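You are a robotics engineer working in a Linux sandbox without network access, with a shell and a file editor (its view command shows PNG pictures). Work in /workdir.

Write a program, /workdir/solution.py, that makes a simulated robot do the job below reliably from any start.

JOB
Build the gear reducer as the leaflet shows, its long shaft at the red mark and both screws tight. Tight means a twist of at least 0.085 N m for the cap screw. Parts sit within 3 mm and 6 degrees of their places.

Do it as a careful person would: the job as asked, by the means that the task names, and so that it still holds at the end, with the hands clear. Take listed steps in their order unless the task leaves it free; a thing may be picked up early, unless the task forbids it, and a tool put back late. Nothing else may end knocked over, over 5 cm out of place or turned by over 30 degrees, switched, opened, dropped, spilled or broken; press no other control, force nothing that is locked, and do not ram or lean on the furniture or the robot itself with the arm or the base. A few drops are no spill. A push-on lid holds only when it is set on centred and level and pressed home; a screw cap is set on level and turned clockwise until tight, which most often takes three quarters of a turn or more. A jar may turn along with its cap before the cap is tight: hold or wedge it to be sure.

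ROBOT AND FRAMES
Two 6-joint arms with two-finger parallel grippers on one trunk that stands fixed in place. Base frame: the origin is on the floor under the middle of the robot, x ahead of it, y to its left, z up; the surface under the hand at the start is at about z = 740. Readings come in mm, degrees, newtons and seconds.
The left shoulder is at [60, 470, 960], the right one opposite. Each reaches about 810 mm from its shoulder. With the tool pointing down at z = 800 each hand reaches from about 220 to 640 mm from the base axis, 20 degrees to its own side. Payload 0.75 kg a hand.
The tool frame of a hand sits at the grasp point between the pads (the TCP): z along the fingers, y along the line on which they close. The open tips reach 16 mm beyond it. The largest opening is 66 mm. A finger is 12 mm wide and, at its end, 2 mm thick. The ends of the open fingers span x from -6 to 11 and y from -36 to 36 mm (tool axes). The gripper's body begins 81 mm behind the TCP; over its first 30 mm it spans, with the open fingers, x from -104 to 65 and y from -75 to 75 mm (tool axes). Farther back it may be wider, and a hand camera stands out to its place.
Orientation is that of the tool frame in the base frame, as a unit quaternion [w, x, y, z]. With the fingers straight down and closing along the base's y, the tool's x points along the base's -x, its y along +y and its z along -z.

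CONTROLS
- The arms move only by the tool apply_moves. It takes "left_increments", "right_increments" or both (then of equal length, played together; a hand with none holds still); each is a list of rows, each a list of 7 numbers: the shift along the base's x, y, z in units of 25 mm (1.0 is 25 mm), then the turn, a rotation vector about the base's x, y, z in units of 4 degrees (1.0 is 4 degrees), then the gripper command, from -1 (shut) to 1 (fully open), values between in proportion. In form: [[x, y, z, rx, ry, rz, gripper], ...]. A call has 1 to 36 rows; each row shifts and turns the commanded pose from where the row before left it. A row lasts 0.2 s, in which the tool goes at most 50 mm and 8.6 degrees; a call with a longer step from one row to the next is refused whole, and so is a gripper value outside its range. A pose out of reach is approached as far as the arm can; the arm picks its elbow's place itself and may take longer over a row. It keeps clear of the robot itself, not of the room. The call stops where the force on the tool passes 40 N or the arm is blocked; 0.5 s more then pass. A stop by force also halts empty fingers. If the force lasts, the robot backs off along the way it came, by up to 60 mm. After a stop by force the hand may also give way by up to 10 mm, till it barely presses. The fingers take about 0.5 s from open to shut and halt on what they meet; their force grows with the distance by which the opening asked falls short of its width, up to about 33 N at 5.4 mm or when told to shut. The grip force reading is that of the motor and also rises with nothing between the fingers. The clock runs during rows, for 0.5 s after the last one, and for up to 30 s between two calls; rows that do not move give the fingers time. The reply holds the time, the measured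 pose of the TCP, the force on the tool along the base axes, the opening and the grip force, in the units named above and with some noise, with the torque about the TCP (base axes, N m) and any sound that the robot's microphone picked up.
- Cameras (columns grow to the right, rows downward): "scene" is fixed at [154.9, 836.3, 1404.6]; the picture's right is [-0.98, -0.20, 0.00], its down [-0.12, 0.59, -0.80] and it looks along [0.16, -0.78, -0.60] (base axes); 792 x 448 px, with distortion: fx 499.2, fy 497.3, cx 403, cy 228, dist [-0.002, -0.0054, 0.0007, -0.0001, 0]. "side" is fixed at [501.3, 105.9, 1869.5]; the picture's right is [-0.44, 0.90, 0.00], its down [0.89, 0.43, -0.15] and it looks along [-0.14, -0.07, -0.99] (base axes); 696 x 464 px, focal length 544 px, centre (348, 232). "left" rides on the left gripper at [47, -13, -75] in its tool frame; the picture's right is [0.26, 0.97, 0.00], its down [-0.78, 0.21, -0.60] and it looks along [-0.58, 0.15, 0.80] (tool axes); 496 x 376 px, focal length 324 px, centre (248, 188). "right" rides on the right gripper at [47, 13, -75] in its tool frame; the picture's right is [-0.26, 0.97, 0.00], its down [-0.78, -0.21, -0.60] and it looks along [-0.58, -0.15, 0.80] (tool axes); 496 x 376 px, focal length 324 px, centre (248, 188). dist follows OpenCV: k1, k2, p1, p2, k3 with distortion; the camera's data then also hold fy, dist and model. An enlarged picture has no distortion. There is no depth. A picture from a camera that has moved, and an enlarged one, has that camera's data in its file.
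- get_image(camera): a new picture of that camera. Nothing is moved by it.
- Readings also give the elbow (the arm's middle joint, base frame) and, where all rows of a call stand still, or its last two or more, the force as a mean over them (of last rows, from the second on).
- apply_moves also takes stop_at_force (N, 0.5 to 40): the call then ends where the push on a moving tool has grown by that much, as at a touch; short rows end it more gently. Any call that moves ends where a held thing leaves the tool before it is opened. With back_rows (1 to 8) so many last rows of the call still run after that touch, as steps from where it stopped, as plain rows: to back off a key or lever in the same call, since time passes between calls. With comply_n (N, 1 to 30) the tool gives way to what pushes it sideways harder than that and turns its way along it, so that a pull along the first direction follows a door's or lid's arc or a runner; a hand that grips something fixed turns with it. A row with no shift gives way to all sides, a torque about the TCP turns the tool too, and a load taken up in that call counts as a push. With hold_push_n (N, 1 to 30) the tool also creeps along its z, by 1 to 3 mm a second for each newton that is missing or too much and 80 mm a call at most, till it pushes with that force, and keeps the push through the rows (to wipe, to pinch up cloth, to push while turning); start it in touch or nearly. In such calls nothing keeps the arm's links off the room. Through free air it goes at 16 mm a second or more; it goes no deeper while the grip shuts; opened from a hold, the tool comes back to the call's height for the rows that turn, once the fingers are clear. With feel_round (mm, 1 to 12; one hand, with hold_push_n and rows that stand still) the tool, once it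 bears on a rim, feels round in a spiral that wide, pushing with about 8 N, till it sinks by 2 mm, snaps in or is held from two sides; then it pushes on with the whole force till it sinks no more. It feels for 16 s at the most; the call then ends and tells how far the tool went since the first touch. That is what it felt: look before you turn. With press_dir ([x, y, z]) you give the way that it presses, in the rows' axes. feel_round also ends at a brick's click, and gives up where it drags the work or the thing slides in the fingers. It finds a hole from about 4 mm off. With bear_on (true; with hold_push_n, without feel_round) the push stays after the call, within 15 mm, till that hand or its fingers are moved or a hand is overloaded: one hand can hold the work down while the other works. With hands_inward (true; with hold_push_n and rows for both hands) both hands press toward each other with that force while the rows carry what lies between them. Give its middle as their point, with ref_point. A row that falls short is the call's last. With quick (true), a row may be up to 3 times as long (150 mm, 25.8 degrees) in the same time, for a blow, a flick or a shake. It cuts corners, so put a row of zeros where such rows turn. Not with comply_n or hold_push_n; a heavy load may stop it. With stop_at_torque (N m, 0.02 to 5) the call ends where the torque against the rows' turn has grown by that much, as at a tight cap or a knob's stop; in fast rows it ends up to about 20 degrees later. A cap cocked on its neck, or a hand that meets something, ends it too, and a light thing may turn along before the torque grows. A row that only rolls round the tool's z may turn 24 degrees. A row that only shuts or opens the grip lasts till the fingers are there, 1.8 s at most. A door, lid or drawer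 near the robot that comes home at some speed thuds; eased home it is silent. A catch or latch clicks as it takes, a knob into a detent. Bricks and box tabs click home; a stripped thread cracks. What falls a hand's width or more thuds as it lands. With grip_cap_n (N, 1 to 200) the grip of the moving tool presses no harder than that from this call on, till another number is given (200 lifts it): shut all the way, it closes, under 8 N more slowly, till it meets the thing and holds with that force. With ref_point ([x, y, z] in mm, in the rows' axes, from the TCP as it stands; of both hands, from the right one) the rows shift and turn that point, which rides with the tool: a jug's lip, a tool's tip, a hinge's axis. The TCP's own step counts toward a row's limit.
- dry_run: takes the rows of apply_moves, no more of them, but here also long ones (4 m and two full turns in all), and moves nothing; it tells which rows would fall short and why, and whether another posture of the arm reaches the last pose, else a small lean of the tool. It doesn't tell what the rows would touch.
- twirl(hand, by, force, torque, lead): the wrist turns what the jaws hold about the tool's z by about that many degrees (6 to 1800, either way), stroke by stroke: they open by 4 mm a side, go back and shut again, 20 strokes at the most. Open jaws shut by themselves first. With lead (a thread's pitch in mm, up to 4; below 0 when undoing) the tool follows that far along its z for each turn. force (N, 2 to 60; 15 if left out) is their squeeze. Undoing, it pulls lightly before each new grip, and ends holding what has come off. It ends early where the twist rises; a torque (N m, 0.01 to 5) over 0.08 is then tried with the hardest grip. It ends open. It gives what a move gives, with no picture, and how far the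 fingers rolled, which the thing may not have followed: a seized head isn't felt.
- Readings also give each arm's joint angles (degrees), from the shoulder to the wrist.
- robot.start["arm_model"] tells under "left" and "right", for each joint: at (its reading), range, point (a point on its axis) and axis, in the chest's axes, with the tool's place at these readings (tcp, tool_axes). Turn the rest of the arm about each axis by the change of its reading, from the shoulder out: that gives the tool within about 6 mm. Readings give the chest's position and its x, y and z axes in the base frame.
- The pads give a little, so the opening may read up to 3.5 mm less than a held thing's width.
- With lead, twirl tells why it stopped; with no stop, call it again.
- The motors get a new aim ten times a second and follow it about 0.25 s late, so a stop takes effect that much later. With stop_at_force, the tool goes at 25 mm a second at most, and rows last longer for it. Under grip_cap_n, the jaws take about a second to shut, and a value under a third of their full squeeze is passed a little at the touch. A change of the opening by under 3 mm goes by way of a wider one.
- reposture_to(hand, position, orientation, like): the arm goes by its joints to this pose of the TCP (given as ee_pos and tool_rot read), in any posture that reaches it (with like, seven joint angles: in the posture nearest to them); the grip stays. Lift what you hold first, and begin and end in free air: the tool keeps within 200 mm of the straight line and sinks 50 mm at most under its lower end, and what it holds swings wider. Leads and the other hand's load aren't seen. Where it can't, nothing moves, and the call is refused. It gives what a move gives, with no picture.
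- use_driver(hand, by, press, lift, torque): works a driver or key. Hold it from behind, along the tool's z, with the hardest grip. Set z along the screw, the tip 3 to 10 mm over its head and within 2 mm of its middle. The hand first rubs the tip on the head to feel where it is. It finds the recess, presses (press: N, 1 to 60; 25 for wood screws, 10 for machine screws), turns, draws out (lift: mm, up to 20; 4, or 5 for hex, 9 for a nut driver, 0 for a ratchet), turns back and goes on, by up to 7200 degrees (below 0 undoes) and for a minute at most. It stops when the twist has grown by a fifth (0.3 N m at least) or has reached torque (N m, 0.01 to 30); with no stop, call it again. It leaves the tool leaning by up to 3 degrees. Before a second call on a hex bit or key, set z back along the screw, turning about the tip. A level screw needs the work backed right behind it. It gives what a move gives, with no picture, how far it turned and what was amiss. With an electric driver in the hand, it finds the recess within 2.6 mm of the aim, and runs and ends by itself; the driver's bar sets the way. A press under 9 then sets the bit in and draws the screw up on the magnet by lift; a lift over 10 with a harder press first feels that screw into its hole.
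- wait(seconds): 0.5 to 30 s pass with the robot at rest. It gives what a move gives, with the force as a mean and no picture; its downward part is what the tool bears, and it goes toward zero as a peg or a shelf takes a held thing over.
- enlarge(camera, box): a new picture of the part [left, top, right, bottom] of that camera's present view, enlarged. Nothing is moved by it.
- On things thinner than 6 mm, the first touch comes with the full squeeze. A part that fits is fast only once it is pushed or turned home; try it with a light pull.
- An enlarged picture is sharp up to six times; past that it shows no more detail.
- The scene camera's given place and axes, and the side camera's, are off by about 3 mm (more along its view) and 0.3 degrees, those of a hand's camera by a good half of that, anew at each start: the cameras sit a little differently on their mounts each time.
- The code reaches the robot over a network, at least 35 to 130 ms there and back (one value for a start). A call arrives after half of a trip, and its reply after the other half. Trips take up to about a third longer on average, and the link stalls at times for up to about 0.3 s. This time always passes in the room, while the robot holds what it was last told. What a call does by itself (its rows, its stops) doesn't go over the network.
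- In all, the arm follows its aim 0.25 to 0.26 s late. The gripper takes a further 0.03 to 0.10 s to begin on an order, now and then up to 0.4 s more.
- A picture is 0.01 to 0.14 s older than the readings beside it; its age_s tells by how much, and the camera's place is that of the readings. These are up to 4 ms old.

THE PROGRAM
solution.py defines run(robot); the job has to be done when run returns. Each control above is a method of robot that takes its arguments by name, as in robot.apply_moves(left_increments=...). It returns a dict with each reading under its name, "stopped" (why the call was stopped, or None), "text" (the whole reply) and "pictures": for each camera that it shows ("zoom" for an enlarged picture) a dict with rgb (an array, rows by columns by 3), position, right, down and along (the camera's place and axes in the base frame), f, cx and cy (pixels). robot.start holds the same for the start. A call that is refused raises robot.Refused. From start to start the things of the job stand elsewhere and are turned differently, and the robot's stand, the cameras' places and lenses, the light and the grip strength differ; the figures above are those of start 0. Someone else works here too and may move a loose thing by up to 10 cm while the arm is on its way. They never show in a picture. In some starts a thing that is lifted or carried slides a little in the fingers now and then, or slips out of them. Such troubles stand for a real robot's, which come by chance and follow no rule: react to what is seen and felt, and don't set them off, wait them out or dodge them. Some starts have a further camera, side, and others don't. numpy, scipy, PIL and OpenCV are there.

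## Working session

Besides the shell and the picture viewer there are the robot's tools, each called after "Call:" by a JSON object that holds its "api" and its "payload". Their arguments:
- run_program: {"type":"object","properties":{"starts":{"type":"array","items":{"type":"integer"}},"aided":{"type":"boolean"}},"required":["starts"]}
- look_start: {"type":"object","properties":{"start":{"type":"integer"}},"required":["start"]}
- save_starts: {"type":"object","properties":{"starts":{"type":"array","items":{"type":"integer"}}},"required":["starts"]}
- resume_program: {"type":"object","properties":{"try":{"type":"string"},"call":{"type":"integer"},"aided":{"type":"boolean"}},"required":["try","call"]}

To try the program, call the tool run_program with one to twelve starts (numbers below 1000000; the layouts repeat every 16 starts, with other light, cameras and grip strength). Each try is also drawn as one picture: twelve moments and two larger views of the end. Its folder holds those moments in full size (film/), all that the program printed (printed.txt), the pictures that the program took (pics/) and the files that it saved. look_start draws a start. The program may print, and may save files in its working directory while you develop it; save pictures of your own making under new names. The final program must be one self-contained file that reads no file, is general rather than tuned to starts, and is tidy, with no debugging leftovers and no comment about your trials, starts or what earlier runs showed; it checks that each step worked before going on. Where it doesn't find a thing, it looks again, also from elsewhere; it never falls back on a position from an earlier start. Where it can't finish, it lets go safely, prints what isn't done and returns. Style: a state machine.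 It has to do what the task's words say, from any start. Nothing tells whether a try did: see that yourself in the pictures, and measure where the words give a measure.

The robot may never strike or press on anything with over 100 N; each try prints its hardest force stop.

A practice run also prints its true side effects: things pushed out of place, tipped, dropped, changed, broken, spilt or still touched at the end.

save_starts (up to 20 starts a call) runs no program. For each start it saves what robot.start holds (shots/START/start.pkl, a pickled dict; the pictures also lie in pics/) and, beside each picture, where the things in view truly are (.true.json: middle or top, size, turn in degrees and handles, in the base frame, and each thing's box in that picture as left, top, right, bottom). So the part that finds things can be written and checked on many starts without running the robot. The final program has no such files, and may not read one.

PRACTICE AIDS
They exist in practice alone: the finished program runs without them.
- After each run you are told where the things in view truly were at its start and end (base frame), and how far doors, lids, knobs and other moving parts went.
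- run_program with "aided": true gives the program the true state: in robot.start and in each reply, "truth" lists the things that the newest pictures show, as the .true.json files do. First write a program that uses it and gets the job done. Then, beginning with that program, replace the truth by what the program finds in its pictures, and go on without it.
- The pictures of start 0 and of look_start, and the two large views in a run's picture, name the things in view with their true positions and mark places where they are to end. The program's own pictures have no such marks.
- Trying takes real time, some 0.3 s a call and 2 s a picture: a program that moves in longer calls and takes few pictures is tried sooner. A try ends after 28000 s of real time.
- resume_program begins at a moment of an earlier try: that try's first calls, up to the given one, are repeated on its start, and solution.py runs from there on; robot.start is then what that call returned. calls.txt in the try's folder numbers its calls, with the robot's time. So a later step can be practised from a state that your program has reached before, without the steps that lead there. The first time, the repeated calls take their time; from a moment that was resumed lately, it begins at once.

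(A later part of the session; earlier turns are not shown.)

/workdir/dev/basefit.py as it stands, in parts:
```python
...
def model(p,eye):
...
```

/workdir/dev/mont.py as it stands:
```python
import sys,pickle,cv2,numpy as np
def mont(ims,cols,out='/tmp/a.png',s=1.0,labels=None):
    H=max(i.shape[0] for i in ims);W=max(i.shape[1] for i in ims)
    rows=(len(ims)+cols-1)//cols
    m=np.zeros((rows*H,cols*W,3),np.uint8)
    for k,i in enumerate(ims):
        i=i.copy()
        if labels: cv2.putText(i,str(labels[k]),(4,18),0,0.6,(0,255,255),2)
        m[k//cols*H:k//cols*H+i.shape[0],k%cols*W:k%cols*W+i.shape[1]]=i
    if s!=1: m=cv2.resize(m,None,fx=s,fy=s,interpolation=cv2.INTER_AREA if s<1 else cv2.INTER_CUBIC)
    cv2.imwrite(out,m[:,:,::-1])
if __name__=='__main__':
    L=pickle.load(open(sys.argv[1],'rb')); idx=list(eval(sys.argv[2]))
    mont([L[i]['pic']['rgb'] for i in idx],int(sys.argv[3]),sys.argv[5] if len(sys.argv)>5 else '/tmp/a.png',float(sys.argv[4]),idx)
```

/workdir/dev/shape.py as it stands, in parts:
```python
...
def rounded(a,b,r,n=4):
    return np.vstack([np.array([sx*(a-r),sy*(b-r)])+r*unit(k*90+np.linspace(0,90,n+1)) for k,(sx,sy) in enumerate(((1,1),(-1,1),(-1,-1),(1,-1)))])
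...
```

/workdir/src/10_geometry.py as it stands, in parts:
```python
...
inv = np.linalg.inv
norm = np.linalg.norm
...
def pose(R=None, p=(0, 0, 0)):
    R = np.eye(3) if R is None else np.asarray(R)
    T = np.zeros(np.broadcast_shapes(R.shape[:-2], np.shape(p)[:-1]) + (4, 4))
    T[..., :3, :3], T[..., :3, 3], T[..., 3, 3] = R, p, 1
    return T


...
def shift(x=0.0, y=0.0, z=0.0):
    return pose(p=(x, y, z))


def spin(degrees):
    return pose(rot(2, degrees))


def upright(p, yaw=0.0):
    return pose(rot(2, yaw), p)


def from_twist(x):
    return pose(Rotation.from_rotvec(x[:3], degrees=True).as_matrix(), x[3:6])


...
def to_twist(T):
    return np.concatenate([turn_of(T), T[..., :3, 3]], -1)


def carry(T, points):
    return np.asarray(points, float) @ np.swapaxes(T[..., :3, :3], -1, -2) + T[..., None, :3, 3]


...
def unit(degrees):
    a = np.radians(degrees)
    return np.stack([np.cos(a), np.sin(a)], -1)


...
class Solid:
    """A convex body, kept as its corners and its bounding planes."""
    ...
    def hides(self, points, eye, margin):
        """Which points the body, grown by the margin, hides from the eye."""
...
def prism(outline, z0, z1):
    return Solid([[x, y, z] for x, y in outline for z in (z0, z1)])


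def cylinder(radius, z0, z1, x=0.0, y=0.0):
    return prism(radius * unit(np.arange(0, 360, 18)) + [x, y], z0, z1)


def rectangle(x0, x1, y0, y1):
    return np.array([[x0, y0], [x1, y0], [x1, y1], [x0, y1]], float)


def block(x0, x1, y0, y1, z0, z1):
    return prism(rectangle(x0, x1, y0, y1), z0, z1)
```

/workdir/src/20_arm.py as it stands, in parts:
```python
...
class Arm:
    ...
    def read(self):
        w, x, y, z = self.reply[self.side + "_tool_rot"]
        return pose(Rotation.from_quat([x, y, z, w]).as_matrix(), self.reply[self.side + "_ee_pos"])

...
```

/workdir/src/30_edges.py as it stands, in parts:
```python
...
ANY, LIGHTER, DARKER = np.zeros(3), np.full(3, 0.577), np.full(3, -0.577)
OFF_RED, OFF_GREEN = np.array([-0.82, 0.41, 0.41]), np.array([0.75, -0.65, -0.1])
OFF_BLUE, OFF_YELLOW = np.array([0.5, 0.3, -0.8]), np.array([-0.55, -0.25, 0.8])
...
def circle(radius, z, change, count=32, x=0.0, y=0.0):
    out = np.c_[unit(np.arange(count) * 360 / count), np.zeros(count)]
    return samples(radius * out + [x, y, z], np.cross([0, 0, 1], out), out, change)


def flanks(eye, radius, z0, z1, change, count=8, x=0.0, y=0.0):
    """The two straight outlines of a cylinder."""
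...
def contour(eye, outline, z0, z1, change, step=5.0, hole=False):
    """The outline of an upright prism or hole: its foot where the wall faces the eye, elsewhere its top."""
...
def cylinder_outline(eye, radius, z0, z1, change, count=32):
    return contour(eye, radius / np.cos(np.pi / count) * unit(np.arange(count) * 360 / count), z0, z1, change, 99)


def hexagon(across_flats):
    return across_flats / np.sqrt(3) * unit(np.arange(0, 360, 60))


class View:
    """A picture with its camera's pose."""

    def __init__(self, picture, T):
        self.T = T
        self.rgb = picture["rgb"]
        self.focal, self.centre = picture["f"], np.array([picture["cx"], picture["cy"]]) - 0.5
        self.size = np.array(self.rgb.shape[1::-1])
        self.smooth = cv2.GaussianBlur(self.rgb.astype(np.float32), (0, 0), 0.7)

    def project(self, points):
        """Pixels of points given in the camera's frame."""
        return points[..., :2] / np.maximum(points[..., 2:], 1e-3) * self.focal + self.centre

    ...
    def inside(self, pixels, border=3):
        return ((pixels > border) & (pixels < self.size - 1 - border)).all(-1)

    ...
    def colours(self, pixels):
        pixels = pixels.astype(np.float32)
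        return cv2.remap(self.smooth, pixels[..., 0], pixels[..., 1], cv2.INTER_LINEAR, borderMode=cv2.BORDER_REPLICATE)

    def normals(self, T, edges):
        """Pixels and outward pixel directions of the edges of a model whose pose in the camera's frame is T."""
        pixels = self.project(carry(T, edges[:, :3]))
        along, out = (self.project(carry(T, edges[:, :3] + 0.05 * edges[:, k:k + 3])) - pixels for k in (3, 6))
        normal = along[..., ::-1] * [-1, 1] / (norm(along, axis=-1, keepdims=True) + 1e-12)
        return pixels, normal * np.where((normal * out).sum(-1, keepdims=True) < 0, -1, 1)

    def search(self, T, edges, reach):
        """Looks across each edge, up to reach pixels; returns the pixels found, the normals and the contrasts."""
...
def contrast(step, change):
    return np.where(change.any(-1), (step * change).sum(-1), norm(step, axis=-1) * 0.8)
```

View /tmp/a.png

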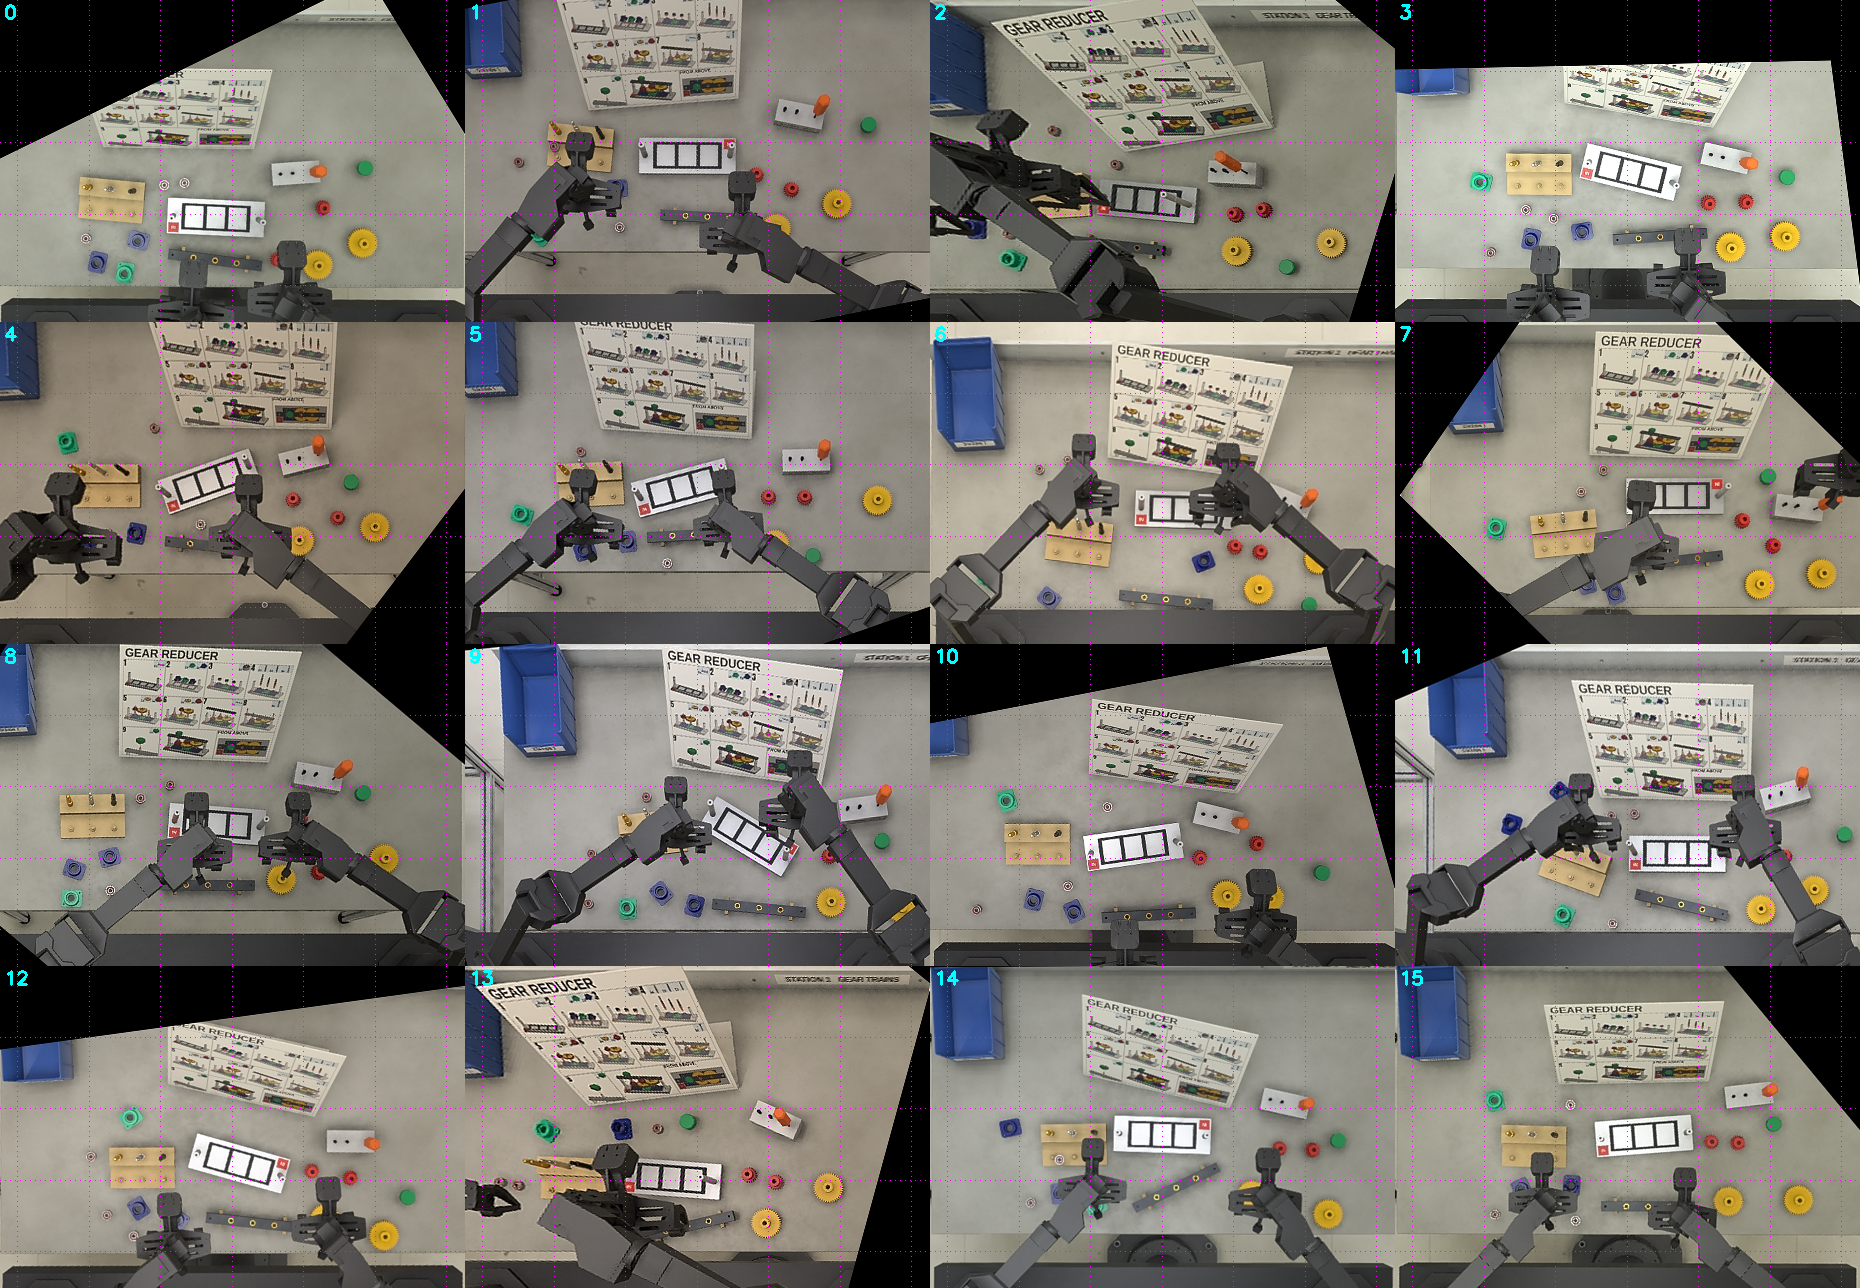

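```bash
cd /workdir
python3 - <<'E'
import re
s=open('/workdir/src/10_geometry.py').read()
s=s.replace('''def block(x0, x1, y0, y1, z0, z1):''','''def rounded(half_x, half_y, radius):
    corners = rectangle(radius - half_x, half_x - radius, radius - half_y, half_y - radius)
    return np.vstack([corner + radius * unit(180 + 90 * k + np.linspace(0, 90, 4)) for k, corner in enumerate(corners)])


def polygon(radius, count=24):
    return radius * unit(np.arange(count) * 360 / count)


def block(x0, x1, y0, y1, z0, z1):''')
s=s.replace('''    return prism(radius * unit(np.arange(0, 360, 18)) + [x, y], z0, z1)''','''    return prism(polygon(radius, 16) + [x, y], z0, z1)''')
open('/workdir/src/10_geometry.py','w').write(s)
s=open('/workdir/src/30_edges.py').read()
s=s.replace('''contour(eye, radius / np.cos(np.pi / count) * unit(np.arange(count) * 360 / count), z0, z1, change, 99)''','''contour(eye, polygon(radius / np.cos(np.pi / count), count), z0, z1, change, 99)''')
s=s.replace('''def hexagon(across_flats):
    return across_flats / np.sqrt(3) * unit(np.arange(0, 360, 60))
''','''def moved(T, edges):
    return np.hstack([carry(T, edges[:, :3]), edges[:, 3:6] @ T[:3, :3].T, edges[:, 6:9] @ T[:3, :3].T, edges[:, 9:]])


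def unhidden(points, eye, bodies, margin):
    """Which points are in plain view; bodies are pairs of a pose and a solid."""
    seen = np.ones(len(points), bool)
    for T, solid in bodies:
        back = inv(T)
        seen &= ~solid.hides(carry(back, points), carry(back, [eye])[0], margin)
    return seen
''')
s=s.replace('''    def __init__(self, picture, T):
        self.T = T
''','''    def __init__(self, picture, T, screens=()):
        self.T, self.screens = T, list(screens)
''').replace('''"""A picture with its camera's pose."""''','''"""A picture with its camera's pose and the bodies that may stand in its way."""''')
s+='''

class Match:
    """A model laid over a picture: its pose, the share of its edges that were found, and how sure the pose is."""

    def __init__(self, T, quality=0.0, count=0, information=None):
        self.pose, self.quality, self.count, self.information = T, quality, count, information


def visible_edges(view, model, T, others):
    eye = carry(inv(T), [view.T[:3, 3]])[0]
    edges = model.edges(eye)
    edges = edges[unhidden(edges[:, :3], eye, model.bodies(), -0.45)]
    points = carry(T, edges[:, :3])
    return edges[view.inside(view.pixels(points)) & unhidden(points, view.T[:3, 3], view.screens + others, 0.8)]


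def slide(view, model, T, span, others):
    """Slides the model in its own level, by up to span, to where its edges meet most contrast; gives score and pose."""
    edges = visible_edges(view, model, T, others)
    if len(edges) < 10:
        return 0.0, T
    edges = edges[np.linspace(0, len(edges) - 1, min(len(edges), 150)).astype(int)]
    local = inv(view.T) @ T
    _, normal = view.normals(local, edges)
    scale = view.focal / carry(local, edges[:, :3])[:, 2].mean()
    step = max(min(span / 8, model.grain), 1.2 / scale)
    line = np.arange(-np.ceil(span / step), np.ceil(span / step) + 1) * step
    shifts = np.stack(np.meshgrid(line, line, 0.0), -1).reshape(-1, 1, 3)
    pixels = view.project(carry(local, edges[:, :3] + shifts))
    across = normal * max(1.5, 0.7 * step * scale)
    found = contrast(view.colours(pixels + across) - view.colours(pixels - across), edges[:, 9:])
    scores = np.sqrt(np.clip(found, 0, 60)).mean(1) - 0.3 * (norm(shifts[:, 0], axis=1) / max(span, step)) ** 2
    return scores.max(), T @ pose(p=shifts[scores.argmax(), 0])


def refine(view, model, T, guess, spread, others, pivot):
    """Draws the model's edges onto those of the picture; spread says how far it may lie from the guess."""
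    centre = shift(z=pivot)
    prior = np.diag(1 / np.array(spread, float) ** 2)
    for stage, reach in enumerate((1.6, 1.6, 1.0, 0.6, 0.4, 0.4)):
        if stage in (0, 2):
            edges = visible_edges(view, model, T, others)
        if len(edges) < 10:
            return Match(T)
        scale = view.focal / carry(inv(view.T) @ T, edges[:, :3])[:, 2].mean()
        reach = max(reach * model.grain * scale, 5 * reach)
        noise = np.hypot(0.45, 0.1 * scale)
        found, normal, strength = view.search(inv(view.T) @ T, edges, reach)
        for _ in range(4):
            local = inv(view.T) @ T
            points = carry(local, edges[:, :3])
            miss = ((found - view.project(points)) * normal).sum(1)
            pull = np.c_[normal, -(normal * points[:, :2]).sum(1) / points[:, 2]] * view.focal / points[:, 2:] @ local[:3, :3]
            slopes = np.c_[np.radians(np.cross(edges[:, :3] - centre[:3, 3], pull)), pull]
            weight = np.clip(strength / 12, 0, 1) / (1 + (miss / max(noise, reach / 3)) ** 2) / noise ** 2
            information = (slopes.T * weight) @ slopes * min(1, 40 / len(edges))
            step = np.linalg.solve(information + prior, (slopes.T * weight) @ miss * min(1, 40 / len(edges))
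                                   - prior @ to_twist(inv(guess @ centre) @ T @ centre))
            T = T @ centre @ from_twist(step) @ inv(centre)
    good = (np.abs(miss) < 2 * noise) & (strength > 5)
    return Match(T, good.mean(), good.sum(), information)


def fit(view, model, guess, spread, span=0.0, turns=(0.0,), others=(), pivot=0.0):
    """The best match of the model near the guess, tried at these turns about its axis."""
    others = list(others)
    starts = sorted((slide(view, model, guess @ spin(turn), span, others) + (turn,) for turn in turns), key=lambda s: -s[0])
    return max((refine(view, model, T, guess @ spin(turn), spread, others, pivot) for _, T, turn in starts[:2]),
               key=lambda match: match.quality)
'''
open('/workdir/src/30_edges.py','w').write(s)
E
cat > src/40_shapes.py <<'E'


# ---------------------------------------------------------------- the shapes of the things
# Each shape stands on its origin with z up.

class Shape:
    name = ""
    period = 0.0     # the turn after which it looks the same; 0 if it is round
    grain = 1.2      # about half the distance between its edges
    height = 0.0
    radius = 0.0     # of its footprint
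    solids = ()

    def bodies(self):
        return [(np.eye(4), solid) for solid in self.solids]

    def turns(self):
        """The turns at which to try it when nothing is known of its turn."""
        step = np.degrees(1.5 * self.grain / self.radius)
        return np.linspace(0, self.period, int(self.period / step) + 1, endpoint=False)


class Base(Shape):
    """The red mark lies at -x."""
    name, period, grain, height, radius = "base", 360.0, 2.5, 92.0, 144.0
    plate, seats, posts = 14.0, (-60.0, 0.0, 60.0), (-118.0, 118.0)
    solids = [block(-135, 135, -50, 50, 0, 14)] + [cylinder(8, 14, 92, x) for x in posts]

    def edges(self, eye):
        pockets = [contour(eye, rectangle(x - 24.6, x + 24.6, -29.7, 29.7), 14, 18, LIGHTER, 6, True) for x in self.seats]
        tops = [circle(r, 92, change, 12, x) for x in self.posts for r, change in ((3.4, LIGHTER), (7.5, DARKER))]
        return np.vstack(pockets + tops + [contour(eye, rectangle(-95.5, 95.5, -37, 37), 14, 18, LIGHTER, 6),
                                           contour(eye, rectangle(-132, -101, -46, -17.5), 14, 14, OFF_RED, 5)])


class Housing(Shape):
    period, radius, floor = 180.0, 35.0, 13.8

    def __init__(self, colour, change, height, boss):
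        self.name, self.change, self.height, self.boss = colour + " housing", change, height, boss
        self.solids = [prism(rounded(29, 24, 7.7), 0, 4.4), cylinder(boss, 4.4, height)]

    def edges(self, eye):
        holes = [circle(2.4, 4.4, ANY, 6, x, y) for x, y in rectangle(-21.55, 21.55, -16.55, 16.55)]
        return np.vstack(holes + [contour(eye, rounded(29, 24, 7.7), 0, 4.4, self.change, 3.5),
                                  circle(14.58, self.height, ANY), circle(self.boss - 0.82, self.height, ANY)])


class Bearing(Shape):
    name, grain, height, radius = "bearing", 0.8, 12.0, 13.0
    solids = [cylinder(13, 0, 12)]

    def edges(self, eye):
        return np.vstack([circle(10.85, 12, OFF_RED), circle(7.2, 12, -OFF_RED, 24), circle(12.65, 12, DARKER),
                          circle(5.6, 12, LIGHTER, 20)])


class Shaft(Shape):
    radius, foot, hexagon = 8.0, 16.0, 67.0

    def __init__(self, name, collar, height, change):
        self.name, self.collar, self.height, self.change = name + " shaft", collar, height, change
        self.solids = [cylinder(4.8, 0, 16), cylinder(8, 16, collar), cylinder(6.3, collar, 67), cylinder(4.8, 67, 80)]
        if height > 81:
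            self.solids.append(cylinder(3.9, 80, height - 1))

    def edges(self, eye):
        edges = [cylinder_outline(eye, 8, 16, self.collar - 0.4, self.change, 20), flanks(eye, 4.8, 1, 16, self.change, 4),
                 flanks(eye, 6.45, self.collar, 66, self.change, 10), flanks(eye, 4.8, 67, 79, self.change, 5)]
        if self.collar > 20:
            edges.append(flanks(eye, 8, 16, self.collar, self.change, 6))
        tip, top = (3.95, self.height - 1) if self.height > 81 else (4.8, 79.2)
        if self.height > 81:
            edges.append(flanks(eye, tip, 82, top, self.change, 5))
        return np.vstack(edges + [cylinder_outline(eye, tip, top - 4, top, self.change, 16), circle(2.9, self.height, ANY, 12)])


class Gear(Shape):
    grain, height, disc, hub = 0.9, 22.0, 10.0, 14.0

    def __init__(self, name, teeth, change):
        self.name, self.change, self.period, self.radius = name + " gear", change, 360 / teeth, teeth + 2.0
        tooth = [(-2.5, -2.0), (0, -1.4), (2, -0.55), (2, 0.55), (0, 1.4), (-2.5, 2.0)]
        self.outline = np.array([(teeth + out) * unit(k * self.period + np.degrees(side / teeth))
                                 for k in range(teeth) for out, side in tooth])
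        self.solids = [cylinder(teeth + 2.3, 0, self.disc), cylinder(self.hub, self.disc, self.height)]

    def edges(self, eye):
        teeth = contour(eye, self.outline, self.disc, self.disc, DARKER, 99)
        return np.vstack([teeth[np.isin(np.arange(len(teeth)) % 6, (1, 2, 3))], circle(self.hub - 0.3, self.height, ANY, 40)])


class Bar(Shape):
    name, period, grain, height, radius = "bridge bar", 180.0, 2.0, 10.0, 131.0
    solids = [block(-130, 130, -14, 14, 0, 10)]

    def edges(self, eye):
        return np.vstack([contour(eye, rectangle(-130, 130, -14, 14), 10, 10, ANY, 6)]
                         + [circle(7, 10, OFF_YELLOW, 16, x) for x in Base.seats]
                         + [circle(3.3, 10, ANY, 10, x) for x in Base.posts])


class Screw(Shape):
    name, grain, radius, shank, height = "screw", 1.0, 5.0, 20.0, 26.0
    solids = [cylinder(3, 0, shank), cylinder(4.9, shank, height)]

    def edges(self, eye):
        return np.vstack([cylinder_outline(eye, 4.9, self.shank, self.height - 0.4, LIGHTER, 24),
                          flanks(eye, 4.9, self.shank, self.height - 0.4, LIGHTER, 3),
                          flanks(eye, 2.95, self.shank - 9, self.shank, LIGHTER, 4), circle(2.9, self.height, LIGHTER, 12)])


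class Wheel(Shape):
    name, height, radius = "hand wheel", 22.0, 21.0
    solids = [cylinder(9, 0, 10), cylinder(21, 10, 22)]

    def edges(self, eye):
        return np.vstack([cylinder_outline(eye, 20.9, 10.5, 21.5, OFF_GREEN, 48), circle(20.3, 22, ANY, 24)])


BASE, BEARING, BAR, SCREW, WHEEL = Base(), Bearing(), Bar(), Screw(), Wheel()
BLUE_HOUSING, GREEN_HOUSING = Housing("blue", OFF_BLUE, 22.75, 18.6), Housing("green", OFF_GREEN, 19.65, 20.5)
LONG_SHAFT, SHORT_SHAFT = Shaft("long", 19.0, 98.0, ANY), Shaft("short", 19.0, 81.0, LIGHTER)
STEPPED_SHAFT = Shaft("stepped", 41.0, 81.0, OFF_YELLOW)
SMALL_GEAR, LARGE_GEAR = Gear("small", 20, OFF_RED), Gear("large", 40, OFF_YELLOW)


# ---------------------------------------------------------------- the hand, in the tool frame

PINCH = np.array([3.0, 0.0, 14.0])  # where the fingers, which lean inward, meet a thing
FINGER = np.array([  # z, x from, x to, and inner and outer face counted from the tip's inner face
    [16, -2, 8, 0, 1.5], [0, -8, 13, 1, 7], [-20, -15, 19, 3, 15], [-35, -21, 25, 4, 23], [-50, -26, 32, 5.5, 27],
    [-72, -18, 22, 6, 27]])
PALM = ((-18, 23, -75, 75, -104, -72), (43, 67, -25, 25, -93, -69), (-104, -35, -23, 23, -125, -81),
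        (-36, 36, -24, 24, -200, -100))
FINGER_SOLIDS = [Solid([[x, side * y, z] for z, *row in FINGER for x in row[:2] for y in row[2:]]) for side in (-1, 1)]


def finger_bodies(tool, opening):
    return [(tool @ shift(y=side * opening / 2), solid) for side, solid in zip((-1, 1), FINGER_SOLIDS)]


def box_points(x0, x1, y0, y1, z0, z1, step):
    axes = [np.linspace(a, b, int(np.ceil((b - a) / step)) + 1) for a, b in ((x0, x1), (y0, y1), (z0, z1))]
    points = np.stack(np.meshgrid(*axes), -1).reshape(-1, 3)
    return points[((points == [x0, y0, z0]) | (points == [x1, y1, z1])).any(1)]


def hand_points(opening):
    """Points spread over the hand's surface."""
    points = [box_points(*box, 15) for box in PALM]
    points = [box[box[:, 2] >= box[:, 2].max() - 70] for box in points]
    for z in np.arange(16, -72, -8):
        x0, x1, inner, outer = (np.interp(-z, -FINGER[:, 0], column) for column in FINGER.T[1:])
        ring = box_points(x0, x1, inner + opening / 2, outer + opening / 2, z, z, 12)
        points += [ring, ring * [1, -1, 1]]
    return np.vstack(points)
E
cat > dev/lib.py <<'E'
import sys,pickle,glob,json,time; sys.path.insert(0,'/workdir/dev')
for f in sorted(glob.glob('/workdir/src/*.py')): exec(compile(open(f).read(),f,'exec'))
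from mont import mont
np.set_printoptions(suppress=True,precision=2,linewidth=170)
def overlay(v,model,T,others=(),s=1.0,im=None,gamma=.8):
    if im is None: im=cv2.resize((255*(v.rgb/255)**gamma).astype(np.uint8),None,fx=s,fy=s,interpolation=cv2.INTER_CUBIC)
    E=visible_edges(v,model,T,list(others))
    if len(E)==0: return im
    L=inv(v.T)@T;scale=v.focal/carry(L,E[:,:3])[:,2].mean();noise=np.hypot(.45,.1*scale)
    f,n,c=v.search(L,E,max(2,.4*model.grain*scale));U=v.project(carry(L,E[:,:3]));good=(abs(((f-U)*n).sum(1))<2*noise)&(c>5)
    for u,g in zip((U+.5)*s-.5,good): cv2.circle(im,tuple(np.round(u*8).astype(int)),9,(0,255,255) if g else (255,0,255),-1,cv2.LINE_AA,3)
    return im
E
cat > /tmp/t1.py <<'E'
exec(open('/workdir/dev/lib.py').read())
L=pickle.load(open('/workdir/runs/009_start0/log.pkl','rb'))
print(len(hand_points(30)))
jobs=[(0,BLUE_HOUSING,[331,263,740]),(2,BLUE_HOUSING,[331,263,740]),(4,GREEN_HOUSING,[241,300,740]),(5,BEARING,[337,408,740]),(6,BEARING,[337,408,740]),
(7,LONG_SHAFT,[483,331,744]),(12,LONG_SHAFT,[483,331,744]),(17,LONG_SHAFT,[483,331,744]),(8,SHORT_SHAFT,[478,271,744]),(18,SHORT_SHAFT,[478,271,744]),(14,STEPPED_SHAFT,[489,391,744]),(19,STEPPED_SHAFT,[489,391,744]),
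(35,LARGE_GEAR,[266,-237,740]),(36,LARGE_GEAR,[266,-237,740]),(37,SMALL_GEAR,[424,-252,740]),(39,SMALL_GEAR,[424,-252,740]),(40,WHEEL,[535,-365,740]),(42,SCREW,[517,-181,759.5]),(44,SCREW,[517,-181,759.5]),(27,BAR,[282,48,752])]
ims=[]
for i,m,p in jobs:
    l=L[i];tool=l['T']@inv(l['lens']);v=View(l['pic'],l['T'],finger_bodies(tool,l['opening']));t=time.time()
    r=fit(v,m,upright(p,-97 if m is BAR else 0),(1,1,90,10,10,2),10,m.turns() if m is not BAR else (-2,0,2))
    print(i,m.name,round(r.quality,2),r.count,to_twist(r.pose),round(time.time()-t,2));ims.append(overlay(v,m,r.pose))
mont(ims,5,s=.8)
E
python3 /tmp/t1.py
```

```text
642
0 blue housing 0.89 140 [  0.01   0.22  74.23 337.48 261.69 740.78] 1.24
2 blue housing 0.94 126 [ -0.28  -0.05  74.   338.05 263.47 739.6 ] 1.26
4 green housing 0.86 123 [  0.2   -0.04 171.05 247.98 301.6  740.4 ] 1.34
5 bearing 0.81 78 [  0.03   0.2   14.22 346.03 406.52 740.1 ] 0.07
6 bearing 0.73 75 [ -0.37   0.65 -27.35 345.35 406.81 740.29] 0.07
7 long shaft 0.78 69 [ -0.38  -0.43  -4.15 485.79 330.11 743.69] 0.05
12 long shaft 0.38 33 [ -0.03  -0.64 -12.69 485.22 331.38 743.43] 0.06
17 long shaft 0.75 61 [  2.2   -3.6    7.01 485.51 332.05 744.25] 0.06
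8 short shaft 0.62 46 [ -0.38   0.17  -0.99 477.73 270.71 745.68] 0.06
18 short shaft 0.69 50 [  0.17   0.18 -21.68 478.5  269.82 744.32] 0.05
14 stepped shaft 0.74 66 [ -0.27  -0.08  -5.35 489.3  390.77 744.62] 0.05
19 stepped shaft 0.5 38 [ -0.26  -0.52   0.28 490.14 391.1  743.25] 0.05
35 large gear 0.98 157 [   0.27    0.51    4.65  265.58 -238.99  739.98] 0.22
36 large gear 0.84 135 [   0.12   -0.08    4.67  265.66 -238.22  740.26] 0.21
37 small gear 0.6 60 [   0.77    1.12    0.12  423.84 -255.65  739.53] 0.2
39 small gear 0.79 67 [   0.12    0.54   -0.13  424.88 -253.78  740.61] 0.17
40 hand wheel 0.78 56 [   0.06   -0.67   -6.08  534.46 -369.65  738.82] 0.05
42 screw 0.77 37 [   0.37   -0.87  -23.53  518.66 -180.88  759.18] 0.03
44 screw 0.76 32 [   0.75   -0.54  -33.53  516.94 -181.65  760.65] 0.04
27 bridge bar 0.73 46 [ -0.04   0.   -97.66 283.68  49.09 753.31] 0.11
```

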